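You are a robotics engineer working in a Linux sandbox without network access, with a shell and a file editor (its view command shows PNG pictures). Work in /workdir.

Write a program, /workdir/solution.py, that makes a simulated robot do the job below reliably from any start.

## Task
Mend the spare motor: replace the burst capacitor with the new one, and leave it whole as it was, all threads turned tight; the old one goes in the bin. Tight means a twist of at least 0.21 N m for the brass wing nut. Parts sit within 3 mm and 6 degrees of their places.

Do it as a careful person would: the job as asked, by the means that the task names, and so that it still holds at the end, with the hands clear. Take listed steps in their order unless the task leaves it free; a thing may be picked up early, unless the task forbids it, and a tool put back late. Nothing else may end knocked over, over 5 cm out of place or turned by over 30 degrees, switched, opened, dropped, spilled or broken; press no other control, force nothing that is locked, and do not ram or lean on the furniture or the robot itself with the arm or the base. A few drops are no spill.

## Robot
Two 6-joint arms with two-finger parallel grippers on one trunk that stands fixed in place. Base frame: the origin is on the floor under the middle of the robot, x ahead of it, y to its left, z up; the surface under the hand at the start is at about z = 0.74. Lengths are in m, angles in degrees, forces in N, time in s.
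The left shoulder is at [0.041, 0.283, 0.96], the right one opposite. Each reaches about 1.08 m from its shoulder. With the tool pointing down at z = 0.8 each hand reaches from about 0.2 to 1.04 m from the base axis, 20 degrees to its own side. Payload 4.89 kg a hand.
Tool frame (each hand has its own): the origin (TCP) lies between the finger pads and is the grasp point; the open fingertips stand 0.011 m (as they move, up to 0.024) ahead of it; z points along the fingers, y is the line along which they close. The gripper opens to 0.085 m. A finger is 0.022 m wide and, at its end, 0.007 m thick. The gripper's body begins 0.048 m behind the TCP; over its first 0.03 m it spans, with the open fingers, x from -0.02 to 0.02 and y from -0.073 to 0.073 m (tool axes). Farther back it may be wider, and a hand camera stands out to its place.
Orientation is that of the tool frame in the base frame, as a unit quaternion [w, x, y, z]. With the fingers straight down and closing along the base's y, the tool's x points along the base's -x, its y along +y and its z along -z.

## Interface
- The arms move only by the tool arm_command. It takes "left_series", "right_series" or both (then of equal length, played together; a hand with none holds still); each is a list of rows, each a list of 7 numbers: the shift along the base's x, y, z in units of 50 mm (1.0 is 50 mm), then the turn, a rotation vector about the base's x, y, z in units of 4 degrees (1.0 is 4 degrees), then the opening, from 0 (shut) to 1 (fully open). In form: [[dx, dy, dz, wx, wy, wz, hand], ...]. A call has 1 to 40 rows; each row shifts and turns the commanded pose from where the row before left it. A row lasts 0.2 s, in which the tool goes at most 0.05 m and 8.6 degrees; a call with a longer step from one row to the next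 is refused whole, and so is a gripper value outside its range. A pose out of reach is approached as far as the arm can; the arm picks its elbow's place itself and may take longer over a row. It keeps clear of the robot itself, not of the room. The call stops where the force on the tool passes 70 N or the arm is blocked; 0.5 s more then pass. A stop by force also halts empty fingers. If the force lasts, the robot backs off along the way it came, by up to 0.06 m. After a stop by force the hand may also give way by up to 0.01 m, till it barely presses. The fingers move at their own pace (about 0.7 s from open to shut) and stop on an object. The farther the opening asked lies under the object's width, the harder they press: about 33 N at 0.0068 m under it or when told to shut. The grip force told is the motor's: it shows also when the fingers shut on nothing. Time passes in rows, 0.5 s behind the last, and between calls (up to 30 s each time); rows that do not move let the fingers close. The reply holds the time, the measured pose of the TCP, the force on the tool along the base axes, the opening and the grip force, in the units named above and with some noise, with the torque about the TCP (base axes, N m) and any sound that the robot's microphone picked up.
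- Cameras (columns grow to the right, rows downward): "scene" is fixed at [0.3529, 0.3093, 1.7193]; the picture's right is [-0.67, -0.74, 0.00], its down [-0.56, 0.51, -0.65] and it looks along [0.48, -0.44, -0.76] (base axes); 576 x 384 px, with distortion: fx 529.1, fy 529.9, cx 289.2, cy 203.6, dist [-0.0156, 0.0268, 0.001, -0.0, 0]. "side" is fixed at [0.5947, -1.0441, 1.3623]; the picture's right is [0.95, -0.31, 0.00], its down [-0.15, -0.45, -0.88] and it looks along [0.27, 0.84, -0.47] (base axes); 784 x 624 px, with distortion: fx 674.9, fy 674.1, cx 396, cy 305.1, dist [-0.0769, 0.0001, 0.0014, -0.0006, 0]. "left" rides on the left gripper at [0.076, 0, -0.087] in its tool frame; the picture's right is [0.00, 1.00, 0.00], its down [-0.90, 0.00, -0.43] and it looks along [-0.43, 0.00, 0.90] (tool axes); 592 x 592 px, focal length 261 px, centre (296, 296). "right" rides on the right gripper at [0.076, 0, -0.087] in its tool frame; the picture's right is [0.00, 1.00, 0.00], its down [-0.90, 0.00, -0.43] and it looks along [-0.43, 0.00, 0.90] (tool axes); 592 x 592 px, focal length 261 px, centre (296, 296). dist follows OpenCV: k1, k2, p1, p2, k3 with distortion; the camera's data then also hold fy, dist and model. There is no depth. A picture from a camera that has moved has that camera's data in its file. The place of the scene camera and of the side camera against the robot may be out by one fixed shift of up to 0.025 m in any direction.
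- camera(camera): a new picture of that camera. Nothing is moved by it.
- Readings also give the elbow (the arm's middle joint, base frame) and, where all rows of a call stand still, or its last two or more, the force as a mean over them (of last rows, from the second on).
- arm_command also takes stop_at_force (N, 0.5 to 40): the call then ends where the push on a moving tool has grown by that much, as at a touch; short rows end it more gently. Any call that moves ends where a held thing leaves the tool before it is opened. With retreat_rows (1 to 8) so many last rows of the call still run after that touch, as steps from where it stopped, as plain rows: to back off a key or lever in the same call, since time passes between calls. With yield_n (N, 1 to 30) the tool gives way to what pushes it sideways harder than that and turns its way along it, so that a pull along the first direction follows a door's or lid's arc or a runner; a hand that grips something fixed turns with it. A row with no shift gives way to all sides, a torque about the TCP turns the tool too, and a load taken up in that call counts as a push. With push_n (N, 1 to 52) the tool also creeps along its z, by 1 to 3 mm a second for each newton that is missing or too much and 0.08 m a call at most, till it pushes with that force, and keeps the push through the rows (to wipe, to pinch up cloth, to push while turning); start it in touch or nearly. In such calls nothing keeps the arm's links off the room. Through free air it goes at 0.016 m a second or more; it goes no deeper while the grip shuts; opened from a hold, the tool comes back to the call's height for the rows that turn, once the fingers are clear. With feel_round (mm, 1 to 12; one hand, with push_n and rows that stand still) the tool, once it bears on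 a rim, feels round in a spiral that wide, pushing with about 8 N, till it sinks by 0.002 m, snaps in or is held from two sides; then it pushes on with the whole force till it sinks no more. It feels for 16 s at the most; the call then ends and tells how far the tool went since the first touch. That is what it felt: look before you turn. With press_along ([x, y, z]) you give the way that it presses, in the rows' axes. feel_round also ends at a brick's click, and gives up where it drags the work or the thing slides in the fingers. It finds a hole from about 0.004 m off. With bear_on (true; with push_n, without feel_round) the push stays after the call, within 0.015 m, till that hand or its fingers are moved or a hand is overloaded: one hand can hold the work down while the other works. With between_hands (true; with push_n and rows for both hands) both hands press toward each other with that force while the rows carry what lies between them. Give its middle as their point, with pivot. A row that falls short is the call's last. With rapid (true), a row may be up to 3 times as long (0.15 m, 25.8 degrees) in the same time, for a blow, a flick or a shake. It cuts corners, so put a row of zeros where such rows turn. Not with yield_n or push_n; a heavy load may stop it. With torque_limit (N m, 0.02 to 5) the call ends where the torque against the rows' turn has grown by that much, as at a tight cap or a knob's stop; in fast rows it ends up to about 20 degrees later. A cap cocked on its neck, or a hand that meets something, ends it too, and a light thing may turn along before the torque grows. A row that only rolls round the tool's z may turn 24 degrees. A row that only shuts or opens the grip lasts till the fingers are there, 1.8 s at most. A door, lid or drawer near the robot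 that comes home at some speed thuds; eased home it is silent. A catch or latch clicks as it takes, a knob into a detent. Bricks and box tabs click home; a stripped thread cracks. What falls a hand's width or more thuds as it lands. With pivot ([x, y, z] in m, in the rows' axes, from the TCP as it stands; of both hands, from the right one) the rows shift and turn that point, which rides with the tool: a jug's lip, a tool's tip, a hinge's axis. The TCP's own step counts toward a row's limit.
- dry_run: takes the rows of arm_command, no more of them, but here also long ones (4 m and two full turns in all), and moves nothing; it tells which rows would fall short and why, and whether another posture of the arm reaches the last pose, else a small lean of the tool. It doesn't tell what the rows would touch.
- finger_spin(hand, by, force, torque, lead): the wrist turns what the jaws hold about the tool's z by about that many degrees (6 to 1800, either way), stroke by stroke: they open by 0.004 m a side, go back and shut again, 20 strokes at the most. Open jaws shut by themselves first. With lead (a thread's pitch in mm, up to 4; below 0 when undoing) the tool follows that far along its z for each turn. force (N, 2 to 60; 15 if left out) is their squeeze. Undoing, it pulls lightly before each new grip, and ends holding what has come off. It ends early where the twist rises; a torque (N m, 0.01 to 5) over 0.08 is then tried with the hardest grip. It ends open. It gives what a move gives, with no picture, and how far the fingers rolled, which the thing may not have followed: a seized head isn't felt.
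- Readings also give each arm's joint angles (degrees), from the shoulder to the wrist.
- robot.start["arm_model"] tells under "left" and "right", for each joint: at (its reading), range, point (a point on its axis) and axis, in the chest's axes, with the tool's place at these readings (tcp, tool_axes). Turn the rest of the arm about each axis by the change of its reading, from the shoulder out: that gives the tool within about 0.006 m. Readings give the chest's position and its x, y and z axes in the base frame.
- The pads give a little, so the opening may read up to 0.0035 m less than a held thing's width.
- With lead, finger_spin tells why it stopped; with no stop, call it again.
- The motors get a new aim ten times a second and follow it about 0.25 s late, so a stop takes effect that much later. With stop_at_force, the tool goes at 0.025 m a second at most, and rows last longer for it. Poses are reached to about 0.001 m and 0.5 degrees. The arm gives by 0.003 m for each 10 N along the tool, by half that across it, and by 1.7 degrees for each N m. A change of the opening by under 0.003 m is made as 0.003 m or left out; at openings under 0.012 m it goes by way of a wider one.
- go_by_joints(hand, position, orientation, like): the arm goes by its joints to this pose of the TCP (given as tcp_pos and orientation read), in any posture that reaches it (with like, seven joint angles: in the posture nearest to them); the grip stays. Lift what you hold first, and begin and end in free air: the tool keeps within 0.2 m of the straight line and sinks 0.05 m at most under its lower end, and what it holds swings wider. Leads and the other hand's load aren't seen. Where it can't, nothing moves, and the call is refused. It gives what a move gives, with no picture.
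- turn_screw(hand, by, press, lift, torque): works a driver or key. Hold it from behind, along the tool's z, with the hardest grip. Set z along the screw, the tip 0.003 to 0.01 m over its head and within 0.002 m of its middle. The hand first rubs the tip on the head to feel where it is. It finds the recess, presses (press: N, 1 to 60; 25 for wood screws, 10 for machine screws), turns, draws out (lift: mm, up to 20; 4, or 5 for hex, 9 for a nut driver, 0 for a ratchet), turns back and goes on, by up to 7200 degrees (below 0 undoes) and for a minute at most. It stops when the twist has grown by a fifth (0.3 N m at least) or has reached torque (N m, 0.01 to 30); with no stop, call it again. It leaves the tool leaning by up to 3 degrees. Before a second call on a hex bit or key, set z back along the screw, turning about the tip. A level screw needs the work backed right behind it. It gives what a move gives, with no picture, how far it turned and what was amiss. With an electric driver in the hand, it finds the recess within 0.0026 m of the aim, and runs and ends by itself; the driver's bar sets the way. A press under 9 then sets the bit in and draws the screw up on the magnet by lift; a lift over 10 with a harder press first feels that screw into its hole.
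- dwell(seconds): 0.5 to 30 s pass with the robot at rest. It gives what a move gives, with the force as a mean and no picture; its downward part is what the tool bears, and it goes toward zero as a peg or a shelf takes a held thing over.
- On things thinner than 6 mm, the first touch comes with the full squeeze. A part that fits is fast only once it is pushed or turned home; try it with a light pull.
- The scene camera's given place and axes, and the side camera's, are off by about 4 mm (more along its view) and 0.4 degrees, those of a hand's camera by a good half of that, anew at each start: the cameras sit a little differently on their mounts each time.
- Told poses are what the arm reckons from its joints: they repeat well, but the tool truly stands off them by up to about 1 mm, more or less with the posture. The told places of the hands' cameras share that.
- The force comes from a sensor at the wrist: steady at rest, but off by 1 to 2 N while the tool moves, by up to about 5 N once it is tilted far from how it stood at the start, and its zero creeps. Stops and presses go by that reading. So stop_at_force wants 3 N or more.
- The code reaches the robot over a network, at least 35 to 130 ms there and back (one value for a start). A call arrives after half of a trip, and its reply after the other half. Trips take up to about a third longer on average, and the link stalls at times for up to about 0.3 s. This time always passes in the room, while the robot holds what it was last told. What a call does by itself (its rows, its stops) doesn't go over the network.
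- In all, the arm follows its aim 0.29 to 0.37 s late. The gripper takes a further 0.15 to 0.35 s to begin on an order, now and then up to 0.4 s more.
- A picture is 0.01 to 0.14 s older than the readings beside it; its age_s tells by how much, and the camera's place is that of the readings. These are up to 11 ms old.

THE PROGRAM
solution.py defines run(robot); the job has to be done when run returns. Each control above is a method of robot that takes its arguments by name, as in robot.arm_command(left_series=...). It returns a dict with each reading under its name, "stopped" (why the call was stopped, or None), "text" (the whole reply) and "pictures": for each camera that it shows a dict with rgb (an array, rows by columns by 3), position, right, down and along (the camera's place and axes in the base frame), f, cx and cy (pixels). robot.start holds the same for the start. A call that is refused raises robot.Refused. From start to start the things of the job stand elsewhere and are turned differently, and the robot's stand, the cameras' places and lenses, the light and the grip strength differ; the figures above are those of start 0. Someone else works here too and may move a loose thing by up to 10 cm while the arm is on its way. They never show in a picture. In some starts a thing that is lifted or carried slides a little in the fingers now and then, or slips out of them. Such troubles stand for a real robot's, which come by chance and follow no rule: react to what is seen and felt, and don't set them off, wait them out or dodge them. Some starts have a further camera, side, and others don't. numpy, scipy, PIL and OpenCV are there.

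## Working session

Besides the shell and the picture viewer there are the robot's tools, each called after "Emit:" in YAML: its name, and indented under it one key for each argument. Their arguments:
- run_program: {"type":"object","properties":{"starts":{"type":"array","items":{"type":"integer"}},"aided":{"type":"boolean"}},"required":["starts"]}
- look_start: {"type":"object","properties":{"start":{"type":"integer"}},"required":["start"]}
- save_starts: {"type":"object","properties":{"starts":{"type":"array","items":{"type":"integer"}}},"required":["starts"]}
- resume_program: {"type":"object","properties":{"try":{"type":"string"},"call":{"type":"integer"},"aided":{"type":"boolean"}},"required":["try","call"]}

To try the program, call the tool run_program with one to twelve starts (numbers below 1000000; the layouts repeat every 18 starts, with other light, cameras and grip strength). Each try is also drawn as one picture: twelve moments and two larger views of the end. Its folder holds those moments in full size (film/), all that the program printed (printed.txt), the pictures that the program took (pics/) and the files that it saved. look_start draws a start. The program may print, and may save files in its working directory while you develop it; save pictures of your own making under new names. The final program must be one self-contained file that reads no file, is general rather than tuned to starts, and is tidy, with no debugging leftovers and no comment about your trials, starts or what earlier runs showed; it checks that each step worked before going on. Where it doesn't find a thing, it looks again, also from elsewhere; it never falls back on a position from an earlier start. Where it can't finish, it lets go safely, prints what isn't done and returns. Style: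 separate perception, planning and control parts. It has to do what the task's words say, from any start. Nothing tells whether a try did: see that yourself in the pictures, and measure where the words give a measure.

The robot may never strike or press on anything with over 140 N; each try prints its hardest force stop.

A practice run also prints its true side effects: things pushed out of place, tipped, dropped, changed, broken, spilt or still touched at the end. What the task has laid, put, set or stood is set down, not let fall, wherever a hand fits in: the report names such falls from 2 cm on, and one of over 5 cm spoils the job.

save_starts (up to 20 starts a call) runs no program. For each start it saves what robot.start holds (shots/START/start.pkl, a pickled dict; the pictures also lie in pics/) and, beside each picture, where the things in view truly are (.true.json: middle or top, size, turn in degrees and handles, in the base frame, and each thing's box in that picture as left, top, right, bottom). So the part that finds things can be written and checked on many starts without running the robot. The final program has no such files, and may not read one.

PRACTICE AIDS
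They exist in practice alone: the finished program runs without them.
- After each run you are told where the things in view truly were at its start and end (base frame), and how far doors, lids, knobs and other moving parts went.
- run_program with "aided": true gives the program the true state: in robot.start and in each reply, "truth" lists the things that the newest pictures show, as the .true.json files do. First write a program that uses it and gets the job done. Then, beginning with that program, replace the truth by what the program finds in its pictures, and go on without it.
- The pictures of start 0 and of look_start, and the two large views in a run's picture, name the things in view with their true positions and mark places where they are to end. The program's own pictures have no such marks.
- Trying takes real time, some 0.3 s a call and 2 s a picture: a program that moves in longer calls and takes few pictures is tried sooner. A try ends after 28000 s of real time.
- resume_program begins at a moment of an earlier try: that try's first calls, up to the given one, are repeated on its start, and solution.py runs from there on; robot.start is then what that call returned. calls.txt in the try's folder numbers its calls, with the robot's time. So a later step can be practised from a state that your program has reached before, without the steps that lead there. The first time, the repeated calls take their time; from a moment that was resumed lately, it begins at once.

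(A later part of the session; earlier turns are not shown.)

```bash
cd /workdir && cat src/d_find.py
```

```text
# ======================================================================================
# Perception: finding things
# ======================================================================================

def find_mount(view):
    """How the camera really sits on the hand, from where the open fingers show; None if unclear."""
    offsets = grid((6 * MM, 6 * MM, 8 * MM), 0.8 * MM) @ view.tool[:3, :3].T
    scores = edge_match(OPEN_PADS, [view], view.tool, offsets, 1.2, masked=False)
    guess = shift(*offsets[np.argmax(scores)]) @ view.tool
    found, share = fit_edges(OPEN_PADS, [view], guess, (2 * MM,) * 3 + (0.25,) * 3, view.camera, masked=False)
    return inverse(found) @ view.camera if share > 0.55 else None


def middle_of(look):
    return (look.shape.corners.min(0) + look.shape.corners.max(0)) / 2 * (0, 0, 1)


def resting(look, turn, point):
    """The pose of a part that is turned so and rests with its middle over this point."""
    over = apply(turn, middle_of(look))
    return shift(point[0] - over[0], point[1] - over[1], point[2] - apply(turn, look.shape.corners)[:, 2].min()) @ turn


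def turned_about(look, where, span):
    """Poses turned about the vertical, by up to span either way."""
    span = min(span, look.period / 2 - 1e-6)
    count = int(span / look.turn)
    pivot = shift(*apply(where, middle_of(look)))
    return [pivot @ spin(z=k * look.turn) @ inverse(pivot) @ where for k in range(-count, count + 1)]


def likely_places(look, views, guesses, spans, count):
    """The shifts, within these spans, that take the guesses to patches of the part's colour."""
    step = 2 * look.step
    offsets = grid((*spans, 0), step)
    match = np.max([colour_match(look.shape, look.colour, views, where, offsets)
                    for where in guesses[::len(guesses) // 6 + 1]], 0).reshape(2 * round(spans[0] / step) + 1, -1)
    size = np.ptp(look.shape.corners[:, :2], axis=0).mean()
    peaks = (cv2.GaussianBlur(match, (0, 0), 0.08 * size / step) - cv2.GaussianBlur(match, (0, 0), 0.6 * size / step)).ravel()
    places = []
    while len(places) < count and peaks.max() > 0.08:
        places.append(offsets[np.argmax(peaks)])
        peaks[np.linalg.norm(offsets - places[-1], axis=1) < 0.6 * size] = 0
    return places


def search(look, views, guesses, offsets, slack, axes=None):
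    """The pose that suits the pictures best, from among the guesses and these shifts of them, and its score.

    slack is for fit_edges, about the part's middle and in the base axes, or else in those given.
    """
    shape, core = look.shape, apply(guesses[0], look.shape.core) + offsets.mean(0)
    views = [view for view in views if view.shows(view.project(core)).mean() > 0.3]
    if not views:
        return None, 0.0
    pixels_per_step = max(look.step * view.focal / np.linalg.norm(view.eye - core.mean(0)) for view in views)
    blur = 1.2 if pixels_per_step < 2.4 else 2.0
    colours = np.array([colour_match(shape, look.colour, views, where, offsets) for where in guesses])
    ranked = []
    for k in np.argsort(-colours.max(1))[:120]:
        likely = colours[k] >= 0.7 * colours.max()
        if likely.any():
            scores = edge_match(shape, views, guesses[k], offsets[likely], blur) * colours[k][likely]
            ranked.append((scores.max(), k, shift(*offsets[likely][np.argmax(scores)]) @ guesses[k]))
    results = []
    for _, _, start in sorted(ranked, reverse=True)[:5]:
        where, share = fit_edges(shape, views, start, slack, pose(apply(start, middle_of(look)), axes), 1.5 * blur)
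        results.append((where, share * colour_match(shape, look.colour, views, where, np.zeros((1, 3)))[0]))
    return max(results, key=lambda result: result[1])


def search_level(look, views, guesses, spans, slack, wanted=lambda where: True):
    """As search, for guesses that may be shifted sideways within these spans; wanted may rule out poses."""
    near = 8 * look.step
    places = likely_places(look, views, guesses, spans, 6) if max(spans) > near else []
    around = grid((*np.minimum(spans, near), 0), look.step)
    results = [search(look, views, guesses, around + offset, slack) for offset in places or [np.zeros(3)]]
    return max([(None, 0.0)] + [result for result in results if result[1] and wanted(result[0])], key=lambda result: result[1])


def turned_to_key(views, capacitor):
    """The capacitor's pose, turned about its axis to where its dark key rib and its tabs show.

    Also tells by how much that is likelier than the opposite way round.
    """
    tabs = CAPACITOR_SHAPE.solids[2:]
    rib = np.array([(-0.0248, 0, z) for z in np.linspace(0.007, 0.023, 5)])
    options = np.array([capacitor @ spin(z=yaw) for yaw in np.arange(0, 360, 2.0)])
    votes = np.zeros(len(options))
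    for view in views:
        eyes = [apply(inverse(where), view.eye) for where in options]
        pixels = view.project(np.array([apply(where, rib) for where in options]))
        facing = np.array([-(eye[0] + 0.0225) / np.hypot(eye[0] + 0.0225, eye[1]) for eye in eyes])
        level = sample(view.level, pixels)
        darker = np.minimum(np.roll(level, 9, 0), np.roll(level, -9, 0)) - level
        votes += np.clip(2 * facing, 0, 1) * (np.clip(darker / 0.25 - 0.7, -0.7, 2) * view.shows(pixels)).mean(1)
        for k, (where, eye) in enumerate(zip(options, eyes)):
            pixels, normals = edge_pixels(view, np.vstack([tab.edges_from(eye) for tab in tabs]), where)
            votes[k] += 2 * (edge_strength(view.contrast(pixels, normals, 0.7), 0.7) * view.shows(pixels)).mean()
    best = np.argmax(votes)
    return options[best], votes[best] - np.roll(votes, len(votes) // 2 - best + 2)[:5].max()


def find_unit(views):
    """The unit's pose, from its hood, anywhere in front of the robot; None if it does not show."""
    guesses = turned_about(HOOD_LOOK, shift(0.75, 0, TABLE_HEIGHT + HOOD_SEAT), 60)
    hood, score = search_level(HOOD_LOOK, views, guesses, (0.3, 0.6), (5 * MM, 5 * MM, 5 * MM, 0, 0, 3))
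    return raised(hood, -HOOD_SEAT) if score > 0.37 else None


def adjusted(thing, views, span, turn, rise=0.0):
    """A thing's pose, if it is still within a small span, turn and rise of where it was; else None."""
    look = thing.look
    offsets = grid((span, span, rise), look.step)
    slack = (2 * MM, 2 * MM, rise / 2, 0, 0, min(turn / 2, 4))
    where, score = search(look, views, turned_about(look, thing.pose, turn), offsets, slack)
    return where if score > 0.27 else None


def on_its_seat(thing, views):
    """The pose and score of a thing that sits on its seat, all the way down or not."""
    look, depth = thing.look, thing.part.depth
    offsets = grid((look.step, look.step, depth / 2), look.step) + (0, 0, depth / 2)
    guesses = turned_about(look, thing.home, 180 if thing.part is NUT else 0)
    return search(look, views, guesses, offsets, (MM, MM, 2 * MM, 0, 0, 4 if thing.part is NUT else 1))


def attitudes(thing, fallen):
    """The ways in which a loose thing may be turned: as it is set down, or after a fall."""
    look = thing.look
    if thing.part is TERMINAL:
        yaws, rolls, pitches = ((range(-60, 61, 20), range(-90, 91, 18), range(-90, 91, 18)) if fallen
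                                else ((0, -20, 20), (0, -15, 15), range(-60, 31, 15)))
        return [spin(z=heading(thing.home) + yaw - 15 * thing.side) @ spin(roll, pitch)
                for yaw in yaws for roll in rolls for pitch in pitches if np.hypot(roll, pitch) <= 100]
    if not fallen:
        return turned_about(look, np.eye(4), 180)
    return [spin(z=yaw) @ turn for turn in look.falls for yaw in np.arange(0, 360, min(1.5 * look.turn, 8))]


def find_loose(thing, views, bench, centre, spans, fallen=False):
    """The pose and score of a thing that rests on the table or another level surface, about that centre."""
    look = thing.look
    sway = 10 if fallen or thing.part is TERMINAL else 0
    slack = (3 * MM, 3 * MM, 0.7 * MM if sway else 0.3 * MM, sway, sway, 5)
    turns = attitudes(thing, fallen)
    results = [(None, 0.0)]
    for level in bench.levels(thing, centre, spans) if turns else ():
        guesses = [resting(look, turn, (*centre[:2], level)) for turn in turns]
        results.append(search_level(look, views, guesses, spans, slack, lambda where: bench.can_rest(thing, where, level)))
    return max(results, key=lambda result: result[1])


def find(thing, views, bench, centre, spans):
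    """Where a thing is, within these spans of the centre; None if it does not show there."""
    results = [find_loose(thing, views, bench, centre, spans)]
    if bench.seat_is_open(thing) and (np.abs(place(thing.home) - centre)[:2] < np.add(spans, 0.02)).all():
        results.append(on_its_seat(thing, views))
    if thing.has_fallen or max(score for _, score in results) < 0.35:
        where, score = find_loose(thing, views, bench, centre, spans, fallen=True)
        results.append((where, score - 0.03))
    where, score = max(results, key=lambda result: result[1])
    return where if score > 0.3 else None


def held(load, view):
    """How a load lies in the fingers now. It can slide along the pads and swing between them."""
    look, axes = load.thing.look, view.tool[:3, :3]
    expected = view.tool @ load.grip
    roll = 0.2 if load.thing.part is TERMINAL else 3
    where, score = search(look, [view], [expected], grid((look.step, 0, 0), look.step / 2) @ axes.T,
                          (MM, 0.2 * MM, 0.2 * MM, 0.2, 1, roll), axes)
    pads = view.tool @ shift(z=load.thing.part.grip_depth)
    swings = [pads @ spin(y=angle) @ inverse(pads) @ expected for angle in sorted(range(-48, 49, 4), key=abs)]
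    offsets = (grid((7 * MM, 0, 6 * MM), min(look.step, 1.5 * MM)) + (0, 0, 4 * MM)) @ axes.T
    slid, slid_score = search(look, [view], swings, offsets, (MM, 0.2 * MM, MM, 0.2, 3, roll), axes)
    if slid_score > 1.25 * score + 0.05:
        where, score = slid, slid_score
    return inverse(view.tool) @ where if score > 0.22 else load.grip


class FreeTable:
    """A map of the bare table top around the unit, up to the table's front edge."""

    CELL = 5 * MM

    def __init__(self, views, unit):
        self.corner = unit @ shift(-0.35, -0.6)
        rows, columns = np.mgrid[:100, :240]
        points = apply(self.corner, np.dstack([rows, columns, 0 * rows]) * self.CELL)
        before_board = (rows >= 44) & (rows < 58) & (np.abs(columns - 120) < 80)
        wood, steps, seen = (np.zeros(rows.shape) for _ in range(3))
        for view in views:
            pixels = view.project(points)
            shown = view.shows(pixels) > 0.9
            if shown[before_board].mean() > 0.2:
                tone = np.dstack([cv2.medianBlur(sample(image, pixels), 3) for image in (view.red, view.blue, view.level)])
                wood += shown & (np.abs(tone - np.median(tone[before_board & shown], axis=0)) < (0.06, 0.07, 0.7)).all(-1)
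                both = shown & np.roll(shown, 2, 0)
                steps += both * (np.abs(tone - np.roll(tone, 2, 0)).clip(0, (0.03, 0.03, 0.2)) @ (2, 2, 1))
                seen += both
        steps /= np.maximum(seen, 1)
        lines = [row + slope * (columns[0] - 120) for row in range(3, 52) for slope in np.arange(-0.6, 0.6, 0.005)]
        front = max(lines, key=lambda line: steps[np.rint(line).clip(0, 99).astype(int), columns[0]].mean())
        bare = np.pad((wood > 0) & (rows > front - 1), 1)
        self.distance = cv2.distanceTransform(bare.astype(np.uint8), cv2.DIST_L2, 5)[1:-1, 1:-1] * self.CELL

    def room(self, points):
        """How far the points keep from the border of the bare table, at the least."""
        cells = apply(inverse(self.corner), points)[:, 1::-1] / self.CELL
        return float(sample(self.distance, cells).min()) - self.CELL
```

```bash
cd /workdir && cat src/e_plan.py src/f_hand.py
```

```text
# ======================================================================================
# Planning: reach, clearance, grasps and places
# ======================================================================================

FULL_OPENING = 0.085


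class Reach:
    """What one arm can reach, from its joint model."""

    def __init__(self, start, side):
        model = start["arm_model"][side]
        point, axis, tcp = np.array(model["point"]), np.array(model["axis"]), np.array(model["tcp"])
        across = axis[1] * np.sign(axis[1][1])
        in_plane = np.eye(3) - np.outer(across, across)
        self.shoulder = np.array(start["chest position"]) + (*point[0][:2], point[1][2])
        self.span = sum(np.linalg.norm(in_plane @ (point[b] - point[a])) for a, b in ((1, 3), (3, 4)))
        back = ((tcp - point[5]) @ axis[6]) * axis[6]
        wrist, self.tool_length = tcp - back, np.linalg.norm(back)
        self.sideways = (wrist - point[0]) @ across
        self.wrist_length = np.linalg.norm(in_plane @ (wrist - point[4]))

    def bearing(self, tool):
        """The direction in which the arm stretches; the wrist's roll is counted from it."""
        wrist = place(tool) - self.tool_length * tool[:3, 2] - self.shoulder
        return np.degrees(np.arctan2(wrist[1], wrist[0]) - np.arcsin(self.sideways / np.hypot(*wrist[:2])))

    def spare(self, tool):
        """How much farther the arm could stretch."""
        left = spin(z=self.bearing(tool))[:3, 1]
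        outward = np.cross(tool[:3, 2], left)
        joint = (place(tool) - self.tool_length * tool[:3, 2] - self.sideways * left
                 - self.wrist_length * outward / np.linalg.norm(outward))
        return self.span - np.linalg.norm(joint - self.shoulder)

    def roll(self, tool):
        return wrap(lean_and_yaw(tool)[1] - self.bearing(tool))

    def allows(self, tool, margin=2 * MM):
        return self.spare(tool) >= margin and abs(self.roll(tool)) < 165

    def eased(self, tool, margin=4 * MM):
        """The pose, with the fingers leaning outward as far as it takes to reach it."""
        left = spin(z=self.bearing(tool))[:3, 1]
        for lean in range(0, 41):
            leaning = pose(place(tool), (spin(*(-lean * left)) @ tool)[:3, :3])
            if self.spare(leaning) >= margin:
                break
        return leaning

    def between(self, a, b, stride, turn):
        """Even steps from one pose to another, rolling the way that the wrist allows."""
        ends = [np.r_[place(p), lean_and_yaw(p)[0], self.bearing(p) + self.roll(p)] for p in (a, b)]
        way = ends[1] - ends[0]
        count = int(np.ceil(max(np.linalg.norm(way[:3]) / stride,
                                (np.linalg.norm(way[3:6]) + abs(way[6])) / turn, 1)))
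        states = ends[0] + np.arange(1, count + 1)[:, None] / count * way
        return [pose(s[:3]) @ spin(*s[3:6]) @ spin(z=s[6]) @ FINGERS_DOWN for s in states]


def lean_and_yaw(tool):
    """A tool's orientation as a turn about the vertical and then a lean, a rotation vector."""
    level = tool @ FINGERS_DOWN
    axis = np.cross([0, 0, 1], level[:3, 2])
    lean = axis / (np.linalg.norm(axis) + 1e-12) * tilt(level)
    return lean, heading(spin(*-lean) @ level)


def tool_down(xyz, yaw=0.0, lean=0.0):
    """Fingers down; at yaw 0 the camera is on the robot's side, and lean points them away from it."""
    return upright(xyz, yaw) @ spin(y=-lean) @ FINGERS_DOWN


def skin(blocks, step=9 * MM):
    """Points on the surfaces of some blocks."""
    points = []
    for block in blocks:
        axes = [np.linspace(a, b, int(np.ceil(abs(b - a) / step)) + 1) for a, b in zip(block.low, block.high)]
        grid = np.array(list(itertools.product(*axes)))
        if block.is_round:
            middle, radius = (block.low + block.high)[:2] / 2, (block.high - block.low)[0] / 2
            out = grid[:, :2] - middle
            grid[:, :2] = middle + out * np.minimum(1, radius / (np.linalg.norm(out, axis=1, keepdims=True) + 1e-9))
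        points.append(grid[block.distance(grid) > -1e-6])
    return np.vstack(points)


@functools.lru_cache(maxsize=None)
def hand_skin(opening):
    half, tip = opening / 2, finger_tip(opening)
    blocks = [Block((-0.02, -0.04, -0.08), (0.02, 0.04, -0.048)),
              Block.column(0.04, -0.2, -0.075),
              Block((-0.057, -0.02, -0.125), (-0.04, 0.02, -0.085)),
              Block((0.05, -0.025, -0.125), (0.1, 0.025, -0.07))]
    for side in (-1, 1):
        blocks += [Block((-0.011, side * half, tip - 0.038), (0.011, side * (half + 0.008), tip)),
                   Block((-0.008, side * half, tip - 0.038), (0.008, side * (half + 0.015), tip - 0.008)),
                   Block((-0.02, side * half, -0.05), (0.02, side * (half + 0.031), tip - 0.037)),
                   Block((-0.02, side * 0.04, -0.11), (0.02, side * (0.064 + 0.2 * half), -0.048))]
    return skin(blocks)


def clearance(points, poses, obstacles):
    """The least distance between a body, at any of some poses, and the obstacles; up to 6 cm."""
    world = np.vstack([apply(p, points) for p in poses])
    hull = corners(world.min(0), world.max(0))
    least = 0.06
    for where, block in obstacles:
        local = apply(inverse(where), hull)
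        if np.maximum(local.min(0) - block.high, block.low - local.max(0)).max() < least:
            least = min(least, block.distance(apply(inverse(where), world)).min())
    return least


class Bench:
    """Where everything is, as far as is known, and the plans that follow from that."""

    def __init__(self, unit, things):
        self.unit, self.things = unit, things
        self.free_table = None

    @property
    def table_z(self):
        return self.unit[2, 3]

    def obstacles(self, without=(), leads=True):
        found = [(self.unit, block) for block in MOTOR_BLOCKS]
        for thing in self.things:
            if thing.pose is not None and thing not in without:
                found += [(thing.pose, block) for block in thing.part.blocks]
                if leads and thing.part is TERMINAL and not thing.at_home:
                    found.append((self.unit, lead_block(thing.side)))
        return found

    def surfaces(self, thing):
        """The level tops that a loose thing can rest on, as (pose, block) pairs."""
        found = [(self.unit, TABLE), (self.unit, BOARD)]
        for other in self.things:
            if other.pose is not None and other is not thing and thing.part not in (HOOD, BIN):
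                if other.part is BIN:
                    found.append((other.pose, Block((-0.07, -0.06, 0), (0.07, 0.06, BIN_FLOOR))))
                elif other.part is HOOD and thing.part is NUT:
                    found.append((other.pose, HOOD.blocks[0]))
        return found

    def levels(self, thing, point, spans=(0, 0)):
        """The heights of the surfaces within these spans of a point, the highest first."""
        found = set()
        for where, block in self.surfaces(thing):
            local = apply(inverse(where), point)
            if block.distance(np.array([[*local[:2], block.high[2]]]))[0] <= np.hypot(*spans):
                found.add(where[2, 3] + block.high[2])
        return sorted(found, reverse=True) or [self.table_z]

    def can_rest(self, thing, where, level):
        """Whether a pose on that level has a surface under it, and is not taken by something else."""
        middle = apply(where, middle_of(thing.look))
        return (level in self.levels(thing, middle, (5 * MM, 5 * MM))
                and clearance(middle[None], [np.eye(4)], self.obstacles([thing], leads=False)) > 2 * MM)

    def seat_is_open(self, thing):
        """Whether a thing has a seat, with nothing else on it."""
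        return thing.home is not None and not any(
            other is not thing and other.at_home and gap(other.home, thing.home)[0] < 5 * MM for other in self.things)

    def viewpoint(self, reach, target, distance, yaw=0.0, aside=12.0):
        """A clear hand pose that shows the target from that far at least, by that angle off the fingers."""
        for farther in np.arange(0, 0.3, 0.015):
            tool = viewpoint(reach, target, distance + farther, yaw, aside)
            if clearance(hand_skin(FULL_OPENING), [tool], self.obstacles()) > 0.02:
                break
        return tool

    def route(self, reach, start, goal, opening, load=None):
        """Waypoints from one hovering pose to another: up, across and down, clear of everything."""
        body, carried = hand_skin(round(opening, 3)), []
        if load:
            carried = [load.thing]
            body = np.vstack([body, apply(load.grip, skin(load.thing.part.blocks))])
        obstacles = self.obstacles(carried)
        front = -0.13 * self.unit[:3, 0]
        level = max(start[2, 3], goal[2, 3])
        options = []
        for rise, out, back in itertools.product(np.arange(0, 0.2, 0.02), (0, 1), (0, 1)):
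            first, last = (raised(p, level + rise - p[2, 3]) for p in (start, goal))
            stops = [first] + [shift(*front) @ first] * out + [shift(*front) @ last] * back + [last]
            stops = [start] + [reach.eased(p) for p in stops] + [goal]
            leaning = max(gap(stops[1], first)[1], gap(stops[-2], last)[1])
            options.append((rise + 0.07 * (out + back) + 0.004 * leaning, stops))
        at_ends = clearance(body, [start, goal], obstacles)
        best = (-1.0, None)
        for _, stops in sorted(options, key=lambda option: option[0]):
            legs = [reach.between(a, b, 0.012, 8) for a, b in zip(stops, stops[1:])]
            score = min(clearance(body, sum(legs[1:-1], [stops[1]]), obstacles) / 0.018,
                        1 + (clearance(body, legs[0] + legs[-1], obstacles) - min(at_ends - MM, 0.012)) / 0.018)
            if score >= 1:
                return stops[1:]
            best = max(best, (score, stops[1:]), key=lambda option: option[0])
        if best[0] < 0.3:
            raise Trouble("no clear way for the hand")
        return best[1]

    def grasp_cost(self, reach, thing, grasp, where, rise):
        """How awkward it is to hold a thing so at that place and to rise straight from it."""
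        tool = where @ grasp
        ends = [tool, raised(tool, rise)]
        if not all(reach.allows(p) for p in ends):
            return np.inf
        others = self.obstacles([thing] + [t for t in self.things if t.part is thing.part is TERMINAL])
        room = clearance(hand_skin(thing.part.opening), ends, others)
        if room < thing.part.least_room:
            return np.inf
        spare = min(reach.spare(p) for p in ends)
        tightness = max(0, 0.015 - room) + max(0, 0.015 - spare) + max(0, 0.15 - spare) / 50
        return tightness / MM + max(0, abs(reach.roll(tool)) - 100) / 20

    def choose_grasp(self, reaches, thing, goals, rise):
        """The hand, the grasp and the goal that suit taking a thing to one of some goals best.

        goals are (cost, pose) pairs; rise is the straight lift needed at the start and at the goal.
        """
        best = (np.inf, None)
        for side, reach in reaches.items():
            for cost, grasp in thing.part.grasps():
                if cost < best[0]:
                    cost += self.grasp_cost(reach, thing, grasp, thing.pose, rise[0])
                for extra, goal in sorted(goals, key=lambda option: option[0]):
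                    if cost + extra >= best[0]:
                        break
                    total = cost + extra + self.grasp_cost(reach, thing, grasp, goal, rise[1])
                    if total < best[0]:
                        best = (total, (side, grasp, goal))
        return best[1]

    def table_place(self, thing, reach, grip, yaw):
        """The best free place on the table to leave a thing for a while, turned to that yaw."""
        outline = skin(thing.part.blocks)
        others = self.obstacles([thing])[1:]
        options = []
        for x, y in itertools.product(np.arange(-0.2, 0.1, 0.01), np.arange(-0.42, 0.3, 0.015)):
            where = upright(apply(self.unit, (x, y, 0)), yaw)
            border = self.free_table.room(apply(where, outline))
            if border > 0.012:
                way = np.linalg.norm(place(where) - place(thing.pose))
                options.append((60 * way + 2 * max(0, 0.04 - border) / MM, where))
        best = (np.inf, None)
        for cost, where in sorted(options, key=lambda option: option[0]):
            tool = where @ inverse(grip)
            if cost >= best[0] or not reach.allows(raised(tool, 0.05), 0.02):
                continue
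            room = clearance(outline, [where], others + [(self.unit, TERMINAL_ROOM)])
            cost += max(0, 0.045 - room) / MM
            if room > 0.012 and cost < best[0]:
                hand_room = clearance(hand_skin(thing.part.opening), [tool, raised(tool, 0.05)], others)
                cost += max(0, 0.035 - hand_room) / MM
                if hand_room > 0.012 and cost < best[0]:
                    best = (cost, where)
        return best[1]

    def board_places(self, terminal):
        """Where a terminal can stand on the board beside its post, turned as its lead wants."""
        return [(cost, self.unit @ shift(x, terminal.side * 0.13, BOARD_TOP) @ spin(z=-15 * terminal.side))
                for cost, x in ((0, 0.015), (3, 0.0), (8, -0.01))]

    def lead_route(self, terminal, outside):
        """Poses for a terminal between its tab and the board, behind the post and in that order."""
        top = TERMINAL_SEAT + 0.035
        beside = place(inverse(self.unit) @ outside)
        turn = heading(inverse(self.unit) @ outside)
        return [self.unit @ upright(xyz, yaw) for xyz, yaw in (
            ((0, terminal.side * TAB_Y, top), 0), ((0.035, terminal.side * 0.03, top), 0),
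            ((0.035, terminal.side * 0.09, top), turn / 2), ((*beside[:2], top - 0.02), turn))]


def bin_places(bin_pose):
    """Where a capacitor can stand in the bin, as (cost, pose) pairs."""
    offsets = [(0, 0), (0.025, 0), (-0.025, 0), (0, 0.018), (0, -0.018)]
    return [(150 * np.hypot(x, y) + abs(yaw) / 90, upright(apply(bin_pose, (x, y, BIN_FLOOR)), yaw))
            for x, y in offsets for yaw in (0, 45, -45, 90, -90)]


def viewpoint(reach, target, distance, yaw, aside):
    """A hand pose that shows the target from that far, by that angle off the fingers."""
    tool = tool_down((0, 0, 0), yaw)
    for _ in range(4):
        camera = pose(rot=tool[:3, :3]) @ CAMERA_MOUNT @ spin(x=aside)
        tool = reach.eased(pose(target - apply(camera, (0, 0, distance)), tool[:3, :3]), 0.01)
    return tool


# ======================================================================================
# Control: one hand
# ======================================================================================

class Hand:
    """Moves one arm and keeps its latest readings."""

    def __init__(self, robot, side):
        self.robot, self.side = robot, side
        self.reach = Reach(robot.start, side)
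        self.reading = robot.start
        self.aim = self.pose
        self.opening = FULL_OPENING
        self.mount = CAMERA_MOUNT
        self.load, self.askew = None, False
        self.heard = []

    @property
    def pose(self):
        w, x, y, z = self.reading[self.side + "_orientation"]
        return pose(self.reading[self.side + "_tcp_pos"], Rotation.from_quat([x, y, z, w]).as_matrix())

    @property
    def width(self):
        return self.reading[self.side + "_width"]

    @property
    def twist(self):
        return self.reading[self.side + "_moment"][2]

    @property
    def load_pose(self):
        return self.pose @ self.load.grip

    def look(self):
        picture = self.robot.camera(camera=self.side)["pictures"][self.side]
        axes = np.array([picture["right"], picture["down"], picture["along"]]).T
        turn = Rotation.from_matrix(axes @ CAMERA_MOUNT[:3, :3].T).as_matrix()
        return View(picture, pose(place(self.pose), turn), self.mount, self.width)

    def play(self, steps, rest=0, **options):
        """Run through steps, one a row, then stand for some rows. Returns why it stopped, if it did.

        A step is a pose for the hand or an opening for the jaws.
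        """
        steps = list(steps) + [None] * rest
        for start in range(0, len(steps), 40):
            rows = [self._row(step) for step in steps[start:start + 40]]
            self.reading = self.robot.arm_command(**{self.side + "_series": rows}, **options)
            self.heard += [text[6:].strip() for text in self.reading["text"].split("\n") if text.startswith("heard:")]
            if self.reading["stopped"] or "push_n" in options:
                self.aim = self.pose
                return self.reading["stopped"]
        return None

    def _row(self, step):
        before = self.aim
        if isinstance(step, np.ndarray):
            self.aim = step
        elif step is not None:
            self.opening = step
        turn = Rotation.from_matrix(self.aim[:3, :3] @ before[:3, :3].T).as_rotvec(degrees=True)
        way = (place(self.aim) - place(before)) / 0.05
        return [float(value) for value in (*way, *turn / 4, self.opening / FULL_OPENING)]

    def move(self, *stops, stride=0.025, rest=2, **options):
        poses = []
        for stop in stops:
            poses += self.reach.between(poses[-1] if poses else self.aim, stop, stride, 8)
        return self.play(poses, rest, **options)

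    def settle(self, target):
        """Take out what is left between the measured pose and the target, in free air."""
        for _ in range(2):
            distance, angle = gap(self.pose, target)
            if distance < 0.7 * MM and angle < 0.5:
                break
            self.aim = self.pose
            self.move(target)

    def lower(self, depth, force=4.0):
        """Go straight down until something is touched; tells whether it was."""
        return bool(self.move(raised(self.aim, -depth), stride=3 * MM, rest=0, stop_at_force=force))

    def rise(self, height, stride=0.01):
        return self.move(raised(self.aim, height), stride=stride)

    def rolled(self, angle, rate=22.5, pitch=0.0):
        """The steps of a turn about the fingers' axis, counter-clockwise as seen from above."""
        count = int(np.ceil(abs(angle) / rate))
        return [raised(self.aim @ spin(z=-done), done * pitch / 360)
                for done in np.arange(1, count + 1) * angle / count]

    def press(self, force, feel=None):
        """Push straight down; with feel, search that far around for the way in."""
        options = {"feel_round": feel / MM} if feel else {}
        return self.play([], 3 if feel else 10, push_n=force, press_along=[0, 0, -1], **options)

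    def set_jaws(self, opening):
        self.play([opening], 1)

    def holds(self, part):
        return -3 * MM < self.width - part.width < 2 * MM
```

```bash
cd /workdir && cat src/g_job.py; cat dev/hooks.py dev/stub.py
```

```text
# ======================================================================================
# Control: the job
# ======================================================================================

TIGHTENING_TWIST = 0.34     # N m; the nuts need 0.21


class Job:
    def __init__(self, robot):
        self.robot = robot
        self.hands = {side: Hand(robot, side) for side in ("left", "right")}
        self.bench = None
        self.nuts, self.terminals = [], []
        self.hood = self.old = self.new = self.bin = None

    def steps(self):
        """What is to be done, in order, as (description, action) pairs."""
        return [("find the motor and the parts", self.survey),
                ("take off the right wing nut", lambda: self.remove_nut(self.nuts[0])),
                ("take off the left wing nut", lambda: self.remove_nut(self.nuts[1])),
                ("take off the hood", self.remove_hood),
                ("pull the right terminal", lambda: self.unplug(self.terminals[0])),
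                ("pull the left terminal", lambda: self.unplug(self.terminals[1])),
                ("put the burst capacitor in the bin", self.scrap_old),
                ("seat the new capacitor", self.seat_new),
                ("push on the right terminal", lambda: self.plug(self.terminals[0])),
                ("push on the left terminal", lambda: self.plug(self.terminals[1])),
                ("put the hood back", self.fit_hood),
                ("tighten the right wing nut", lambda: self.fit_nut(self.nuts[0])),
                ("tighten the left wing nut", lambda: self.fit_nut(self.nuts[1]))]

    # ---- getting about ----

    @property
    def reaches(self):
        return {side: hand.reach for side, hand in self.hands.items()}

    def rest_pose(self, hand):
        shoulder = hand.reach.shoulder
        return tool_down(shoulder + (0.44, -0.09 * np.sign(shoulder[1]), 0.16))

    def use(self, side):
        """Take this hand for the work, with the other one out of its way."""
        for other in self.hands.values():
            if other.side != side:
                self.withdraw(other)
        return self.hands[side]

    def withdraw(self, hand):
        if gap(hand.pose, self.rest_pose(hand))[0] > 0.02:
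            self.travel(hand, self.rest_pose(hand))

    def nearest_hand(self, point):
        return self.use(max(self.hands, key=lambda side: self.hands[side].reach.spare(tool_down(point))))

    def travel(self, hand, goal, opening=None):
        if gap(hand.aim, hand.pose)[0] > 1.2 * MM:
            hand.aim = hand.pose
        if hand.load:
            stops = self.bench.route(hand.reach, hand.aim, goal, hand.load.thing.part.width, hand.load)
        elif self.bench:
            opening = hand.opening if opening is None else opening
            stops = self.bench.route(hand.reach, hand.aim, goal, max(opening, hand.opening))
            hand.opening = opening
        else:
            stops = [goal]
        self.follow(hand, stops)

    def follow(self, hand, stops, stride=None):
        stopped = hand.move(*stops, stride=stride or (0.025 if hand.load else 0.04))
        self.check_load(hand)
        if stopped:
            raise Trouble(f"the {hand.side} hand was {stopped}")

    def check_load(self, hand):
        if hand.load:
            thing = hand.load.thing
            thing.pose = hand.load_pose
            if hand.width < 1.5 * MM:
                hand.load = None
                raise Trouble(f"the {thing.name} slipped out of the fingers")
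            if not hand.holds(thing.part) and not hand.askew:
                hand.askew = True
                raise Trouble(f"the {thing.name} slid in the fingers")

    def recover(self):
        """Get both hands empty and into free air, setting down what they hold."""
        for hand in self.hands.values():
            hand.aim = hand.pose
            if hand.load and hand.load.thing.at_home:
                self.let_go(hand)
            elif hand.load:
                hand.look()
                thing = hand.load.thing
                if thing.part is TERMINAL:
                    where = self.bench.board_places(thing)[0][1]
                    self.follow(hand, [hand.reach.eased(p @ inverse(hand.load.grip)) for p in self.bench.lead_route(thing, where)] + [raised(where @ inverse(hand.load.grip), 0.02)])
                else:
                    where = self.bench.table_place(thing, hand.reach, hand.load.grip, heading(hand.load_pose))
                    self.travel(hand, raised(where @ inverse(hand.load.grip), 0.025))
                hand.lower(0.04)
                self.let_go(hand)
            elif hand.opening == 0:
                hand.look()
                hand.set_jaws(0.04)
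                hand.move(hand.reach.eased(raised(hand.aim, 0.04)))
                hand.look()
            hand.askew = False

    # ---- looking ----

    def survey(self):
        start = self.robot.start
        for side, hand in self.hands.items():
            hand.mount = find_mount([hand.look()])
        views = [hand.look() for hand in self.hands.values()]
        unit = find_unit(views)
        if unit is None:
            raise Trouble("the motor is not to be seen")
        self.nuts = [Thing(f"{name} wing nut", NUT, unit @ upright((0, side * STUD_Y, NUT_SEAT), 90), side)
                     for name, side in (("right", -1), ("left", 1))]
        self.terminals = [Thing(f"{name} terminal", TERMINAL, unit @ shift(0, side * TAB_Y, TERMINAL_SEAT), side)
                          for name, side in (("right", -1), ("left", 1))]
        self.hood = Thing("hood", HOOD, unit @ shift(z=HOOD_SEAT))
        self.old = Thing("burst capacitor", CAPACITOR, unit @ shift(z=CAPACITOR_SEAT))
        self.new, self.bin = Thing("new capacitor", CAPACITOR), Thing("bin", BIN)
        self.bench = Bench(unit, [*self.nuts, *self.terminals, self.hood, self.old, self.new, self.bin])
        views = []
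        for side, spots in (("left", ((-0.02, 0.32), (-0.08, 0.16))), ("right", ((-0.04, -0.27), (-0.08, -0.08)))):
            hand = self.use(side)
            for x, y in spots:
                self.travel(hand, viewpoint(hand.reach, apply(unit, (x, y, 0)), 0.44, aside=18))
                views.append(hand.look())
        self.bench.free_table = FreeTable(views, unit)
        for thing in (self.new, self.bin):
            thing.pose = spot(thing, views, self.bench)
        hand = self.nearest_hand(place(self.hood.pose))
        for yaw in (60, -60, 0):
            self.travel(hand, viewpoint(hand.reach, apply(self.hood.pose, (0, 0, 0.04)), 0.2, yaw))
            views.append(hand.look())

    def examine(self, thing):
        """Look at a thing from close by, from two sides."""
        middle = apply(thing.pose, (0, 0, thing.part.blocks[0].high[2]))
        hand = self.nearest_hand(middle)
        views = []
        for yaw in ((-thing.side * 70, 0) if thing.part is TERMINAL else (60, -60)):
            self.travel(hand, viewpoint(hand.reach, middle, 0.19, yaw), FULL_OPENING)
            views.append(hand.look())
        thing.pose = refind(thing, views)

    # ---- handling ----

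    def take(self, thing, goals, rise):
        """Grip a thing so that it can go to one of the goals. Returns the hand and that goal."""
        for _ in range(4):
            plan = self.bench.choose_grasp(self.reaches, thing, goals, rise)
            if plan is None:
                raise Trouble(f"no hand can take the {thing.name} there")
            side, grasp, goal = plan
            hand = self.use(side)
            hover = 0.03 if thing.part is not CAPACITOR else 0.045
            self.travel(hand, hand.reach.eased(raised(thing.pose @ grasp, hover)), thing.part.opening)
            seen = refind(thing, [hand.look()])
            moved = gap(seen, thing.pose)[0] > 6 * MM
            thing.pose = seen
            if moved:
                hand.rise(0.05)
                continue
            tool = thing.pose @ grasp
            hand.move(hand.reach.eased(raised(tool, 0.02), 2 * MM))
            if not hand.move(tool, stride=5 * MM, stop_at_force=6):
                hand.settle(tool)
                hand.set_jaws(0)
                if hand.holds(thing.part):
                    hand.load = Load(thing, inverse(hand.pose) @ thing.pose)
                    hand.look()
                    return hand, goal
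                hand.set_jaws(thing.part.opening)
            hand.rise(0.04)
        raise Trouble(f"the {thing.name} could not be gripped")

    def lift(self, hand, height, stride=5 * MM):
        hand.load.thing.at_home = False
        self.follow(hand, [raised(hand.aim, height)], stride)
        hand.look()

    def bring(self, hand, where, height, stops=None):
        """Carry the load to that height over a pose, and see how it lies in the fingers."""
        target = raised(where @ inverse(hand.load.grip), height)
        if stops is None:
            self.travel(hand, target)
        else:
            self.follow(hand, [hand.reach.eased(p @ inverse(hand.load.grip)) for p in stops] + [target], 0.012)
        hand.load = Load(hand.load.thing, held(hand.load, hand.look()))
        target = raised(where @ inverse(hand.load.grip), height)
        self.follow(hand, [target])
        hand.settle(target)

    def let_go(self, hand):
        thing = hand.load.thing
        thing.pose, hand.load = hand.load_pose, None
        hand.set_jaws(thing.part.opening)
        hand.aim = hand.pose
        hand.move(raised(hand.aim, 0.012), hand.reach.eased(raised(hand.aim, 0.04)), stride=0.01)
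        hand.look()

    def set_down(self, hand, where, stops=None):
        self.bring(hand, where, 0.012, stops)
        touched = hand.lower(0.02)
        self.check_load(hand)
        if not touched or abs(hand.load_pose[2, 3] - where[2, 3]) > 4 * MM:
            raise Trouble(f"the {hand.load.thing.name} did not come down on its place")
        self.let_go(hand)

    def height_over(self, hand, where):
        return hand.load_pose[2, 3] - where[2, 3]

    def insert(self, hand, where, rim, sunk, force):
        """Lower the load onto its seat, feeling for the way in where it meets the rim.

        rim is the height over the seat at which a miss stops, sunk the height that counts as in.
        """
        for _ in range(3):
            hand.lower(self.height_over(hand, where) + 3 * MM, force)
            if self.height_over(hand, where) > sunk:
                hand.press(8, feel=4 * MM)
                hand.lower(self.height_over(hand, where) + 3 * MM, force)
            self.check_load(hand)
            if self.height_over(hand, where) <= sunk:
                return
            self.follow(hand, [raised(hand.aim, rim + 6 * MM - self.height_over(hand, where))])
            self.bring(hand, where, rim + 6 * MM, [])
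        raise Trouble(f"the {hand.load.thing.name} did not find its seat")

    def park(self, hand):
        thing, grip = hand.load
        yaw = heading(self.bench.unit)
        if thing.part is not HOOD:
            yaw = -lean_and_yaw(inverse(grip))[1]
        where = self.bench.table_place(thing, hand.reach, grip, yaw)
        if where is None:
            raise Trouble(f"no free place for the {thing.name}")
        self.set_down(hand, where)

    def move_aside(self, thing):
        self.examine(thing)
        hand, _ = self.take(thing, [(0, thing.pose)], (0.02, 0.02))
        self.lift(hand, 0.02)
        self.park(hand)

    # ---- the steps ----

    def regrip_nut(self, hand, point, back):
        """Open, turn the wrist back, and grip the nut again with the TCP at that point."""
        hand.play([NUT.opening, *hand.rolled(back)])
        hand.aim = hand.pose
        hand.play([tool_down(point, lean_and_yaw(hand.aim)[1]), None, 0.0], 1)
        if not hand.holds(NUT):
            raise Trouble("the jaws missed the wing nut")

    def remove_nut(self, nut):
        if not nut.at_home:
            return self.examine(nut)
        hand, _ = self.take(nut, [(0, nut.pose)], (6 * MM, 6 * MM))
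        point = np.r_[place(nut.pose)[:2], hand.pose[2, 3]]
        for stroke in range(30):
            before = place(hand.pose)
            angle = 90 - hand.reach.roll(hand.pose) if stroke == 0 else 180
            hand.play(hand.rolled(angle, pitch=THREAD_PITCH), 1)
            point[2] += angle / 360 * THREAD_PITCH
            if stroke in (1, 2):
                point[:2] = (before + place(hand.pose))[:2] / 2
            if stroke >= 8:
                level = hand.pose[2, 3]
                hand.rise(3 * MM)
                if hand.pose[2, 3] - level > 2 * MM:
                    break
                hand.play([raised(hand.aim, -3 * MM)])
            self.regrip_nut(hand, point, -180)
        else:
            raise Trouble(f"the {nut.name} does not come off")
        nut.home = upright((*point[:2], nut.home[2, 3]))
        hand.load = Load(nut, inverse(hand.pose) @ upright(place(hand.load_pose), lean_and_yaw(hand.pose)[1]))
        nut.at_home = False
        self.follow(hand, [hand.reach.eased(raised(hand.aim, 0.012), 2 * MM)], 4 * MM)
        hand.load = Load(nut, held(hand.load, hand.look()))
        self.park(hand)

    def fit_nut(self, nut):
        self.examine(nut)
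        goals = [(abs(yaw) / 90, nut.home @ spin(z=yaw)) for yaw in range(-120, 121, 30)]
        hand, _ = self.take(nut, goals, (0.02, 0.008))
        self.lift(hand, 0.02)
        yaw = hand.reach.bearing(tool_down(place(nut.home))) + 100
        seat = nut.home @ spin(z=yaw - lean_and_yaw(nut.home @ inverse(hand.load.grip))[1])
        rim = STUD_TOP - NUT_SEAT
        self.bring(hand, seat, rim + 4 * MM)
        self.insert(hand, seat, rim, rim - 3.5 * MM, 4)
        hand.press(5)
        point = np.r_[place(hand.load_pose)[:2], hand.pose[2, 3]]
        for stroke in range(30):
            before = place(hand.pose)
            push = {"push_n": 5} if stroke < 2 else {}
            stopped = hand.play(hand.rolled(-180, 15, THREAD_PITCH), 1, torque_limit=0.12, **push)
            if stopped:
                break
            if stroke in (0, 1):
                point[:2] = (before + place(hand.pose))[:2] / 2
            point[2] = (point[2] - THREAD_PITCH / 2 + hand.pose[2, 3]) / 2
            self.regrip_nut(hand, point, 180)
        if self.height_over(hand, seat) > 2 * MM:
            raise Trouble(f"the {nut.name} does not run down")
        twists = [0.0]
        while np.mean(twists[-2:]) < TIGHTENING_TWIST:
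            if hand.reach.roll(hand.pose) < -165:
                raise Trouble(f"the {nut.name} does not get tight")
            hand.play(hand.rolled(-3), 1)
            twists.append(abs(hand.twist))
        self.let_go(hand)
        nut.at_home = True

    def remove_hood(self):
        if not self.hood.at_home:
            self.examine(self.hood)
        lift = STUD_TOP - HOOD_SEAT + 0.008
        hand, _ = self.take(self.hood, [(0, self.hood.pose)], (lift, lift))
        if self.hood.at_home:
            self.hood.home = hand.load_pose
        self.lift(hand, lift)
        self.park(hand)

    def fit_hood(self):
        lift = STUD_TOP - HOOD_SEAT + 0.008
        self.examine(self.hood)
        hand, seat = self.take(self.hood, [(0, self.hood.home)], (0.02, lift))
        self.lift(hand, 0.02)
        self.bring(hand, seat, lift)
        self.follow(hand, [raised(hand.aim, 0.022 - lift)], 6 * MM)
        self.insert(hand, seat, 0.015, 2.5 * MM, 6)
        self.let_go(hand)
        self.hood.at_home = True

    def unplug(self, terminal):
        if not terminal.at_home:
            self.examine(terminal)
        if not self.bench.choose_grasp(self.reaches, terminal, self.bench.board_places(terminal), (0.015, 0.02)):
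            self.move_aside(self.new)
        hand, where = self.take(terminal, self.bench.board_places(terminal), (0.015, 0.02))
        if terminal.at_home:
            terminal.home = hand.load_pose
        self.lift(hand, 0.018, 3 * MM)
        self.set_down(hand, where, self.bench.lead_route(terminal, where))

    def plug(self, terminal):
        self.examine(terminal)
        stood = terminal.pose
        hand, seat = self.take(terminal, [(0, terminal.home)], (0.02, 0.015))
        self.lift(hand, 0.02)
        self.bring(hand, seat, 0.015, self.bench.lead_route(terminal, stood)[::-1])
        self.insert(hand, seat, TAB_TOP - TERMINAL_SEAT, 4 * MM, 4)
        hand.heard.clear()
        for force in (20, 30, 40):
            hand.press(force)
            if "snap" in hand.heard:
                break
        self.let_go(hand)
        terminal.at_home = True

    def scrap_old(self):
        lift = CUP_RIM - CAPACITOR_SEAT + 0.01
        self.examine(self.bin)
        self.examine(self.old)
        hand, where = self.take(self.old, bin_places(self.bin.pose), (lift, BIN_HEIGHT + 0.01))
        if self.old.at_home:
            self.old.home = hand.load_pose
        self.lift(hand, lift)
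        self.bring(hand, where, BIN_HEIGHT + 0.012)
        self.set_down(hand, where, [])

    def seat_new(self):
        lift = CUP_RIM - CAPACITOR_SEAT + 0.01
        self.examine(self.new)
        hand, seat = self.take(self.new, [(0, self.old.home)], (0.02, lift))
        self.lift(hand, 0.02)
        self.bring(hand, seat, lift)
        self.insert(hand, seat, CUP_RIM - CAPACITOR_SEAT, 2.5 * MM, 8)
        self.let_go(hand)
        self.new.home, self.new.at_home = seat, True
        self.examine(self.new)


def run(robot):
    job = Job(robot)
    steps = job.steps()
    for number, (description, action) in enumerate(steps):
        for attempt in range(4):
            try:
                if attempt:
                    job.recover()
                action()
                break
            except (Trouble, robot.Refused) as trouble:
                reason = trouble
        else:
            print(f"Stopped: {reason}. Not done: " + "; ".join(text for text, _ in steps[number:number + 1]) + ".")
            break
    for hand in job.hands.values():
        if not hand.load:
            job.withdraw(hand)

# ---- development hooks ----
import pickle,sys,traceback,time as _time
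np.set_printoptions(suppress=True,linewidth=220)
_LOG=open('log.txt','w'); _N=[0]; _CALL=[0]
def log(*a): print(*a,file=_LOG,flush=True)
def _who():
    f=sys._getframe(2); names=[]; thing=None
    while f:
        n=f.f_code.co_name
        if n not in ('<lambda>','run','play','move','<module>','_play','_run','<listcomp>') and 'self' in f.f_locals and isinstance(f.f_locals['self'],(Job,Hand)): names.append(n)
        t=f.f_locals.get('thing') or f.f_locals.get('nut') or f.f_locals.get('terminal')
        if thing is None and isinstance(t,Thing): thing=t
        f=f.f_back
    return names[::-1],thing
_play0=Hand.play
def _play(self,poses,rest=0,**o):
    n=len(self.heard); r=_play0(self,poses,rest,**o); R=self.reading; s=self.side; l,y=lean_and_yaw(self.pose)
    log(f"{R['time']:.0f} {s[0]} {'>'.join(_who()[0])} p={np.round(place(self.pose)*1000,1)} e={np.round((place(self.pose)-place(self.aim))*1000,1)} yaw={y:.1f} lean={np.round(l[:2],1)} F={R[s+'_wrist_force']} Mz={self.twist} w={self.width*1000:.1f} g={R[s+'_grip_force']}",self.heard[n:] or '',(r or '')[:110])
    return r
Hand.play=_play
_look0=Hand.look
class _Tap:
    def __init__(s,robot): s.robot=robot
    def camera(s,**k): s.reply=s.robot.camera(**k); return s.reply
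def _look(self):
    robot=self.robot; self.robot=tap=_Tap(robot)
    try: v=_look0(self)
    finally: self.robot=robot
    v.truth=tap.reply.get('truth') or []
    names,thing=_who(); thing=self.load.thing if self.load else thing
    _N[0]+=1; v.name=name=f"{_N[0]:03d}_{self.side[0]}_{'-'.join(names[:1]+names[1:][-1:])}"
    cv2.imwrite('v'+name+'.png',v.rgb[:,:,::-1])
    pickle.dump(dict(f=v.focal,tool=v.tool,opening=v.opening,side=self.side,truth=v.truth,names=names,time=self.reading['time'],mount=self.mount,
        thing=thing and thing.name,guess=thing and thing.pose,grip=self.load and self.load.grip,
        known={t.name:t.pose for t in _JOB[0].bench.things} if _JOB[0].bench else None,unit=_JOB[0].bench and _JOB[0].bench.unit),open('v'+name+'.pkl','wb'))
    log('  LOOK',name,thing and thing.name,[(t.get('centre',t.get('top')),t.get('yaw'),t.get('tilt')) for t in v.truth if thing and tname(thing) in t['name']])
    return v
Hand.look=_look
_JOB=[None]; _init0=Job.__init__
def _init(self,robot): _JOB[0]=self; _init0(self,robot)
Job.__init__=_init
_tinit=Trouble.__init__
def _trouble(self,*a): log('  TROUBLE',*a); print('  trouble:',*a,max(h.reading['time'] for h in _JOB[0].hands.values())); _tinit(self,*a)
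Trouble.__init__=_trouble

# ---- truth stubs ----
TN={NUT:'wing nut',HOOD:'hood',BIN:'scrap tray'}
def tname(thing):
    if thing.part is TERMINAL: return ('green' if thing.side<0 else 'black')+' push-on'
    return TN.get(thing.part,thing.name)
def tpose(t):
    n=t['name']
    if 'tray' in n: return upright(np.array(t['top'])-(0,0,BIN_FLOOR),t['yaw'])
    c=np.array(t['centre']); h=t['size'][2]
    if 'nut' in n: return upright(c-(0,0,h/2),t['yaw'])
    p=upright(c-(0,0,h/2),t['yaw']+90)
    return p@shift(x=0.002) if 'capacitor' in n else p
def truth_of(thing,views,near=None):
    near=thing.pose if near is None else near
    for v in views[::-1]:
        c=[tpose(t) for t in v.truth if tname(thing) in t['name'] and 'leaflet' not in t['name']]
        if c:
            p=min(c,key=lambda p:0 if near is None else gap(p,near)[0])
            if thing.part is NUT and near is not None and abs(wrap(heading(p)-heading(near)))>90: p=p@spin(z=180)
            return p
```

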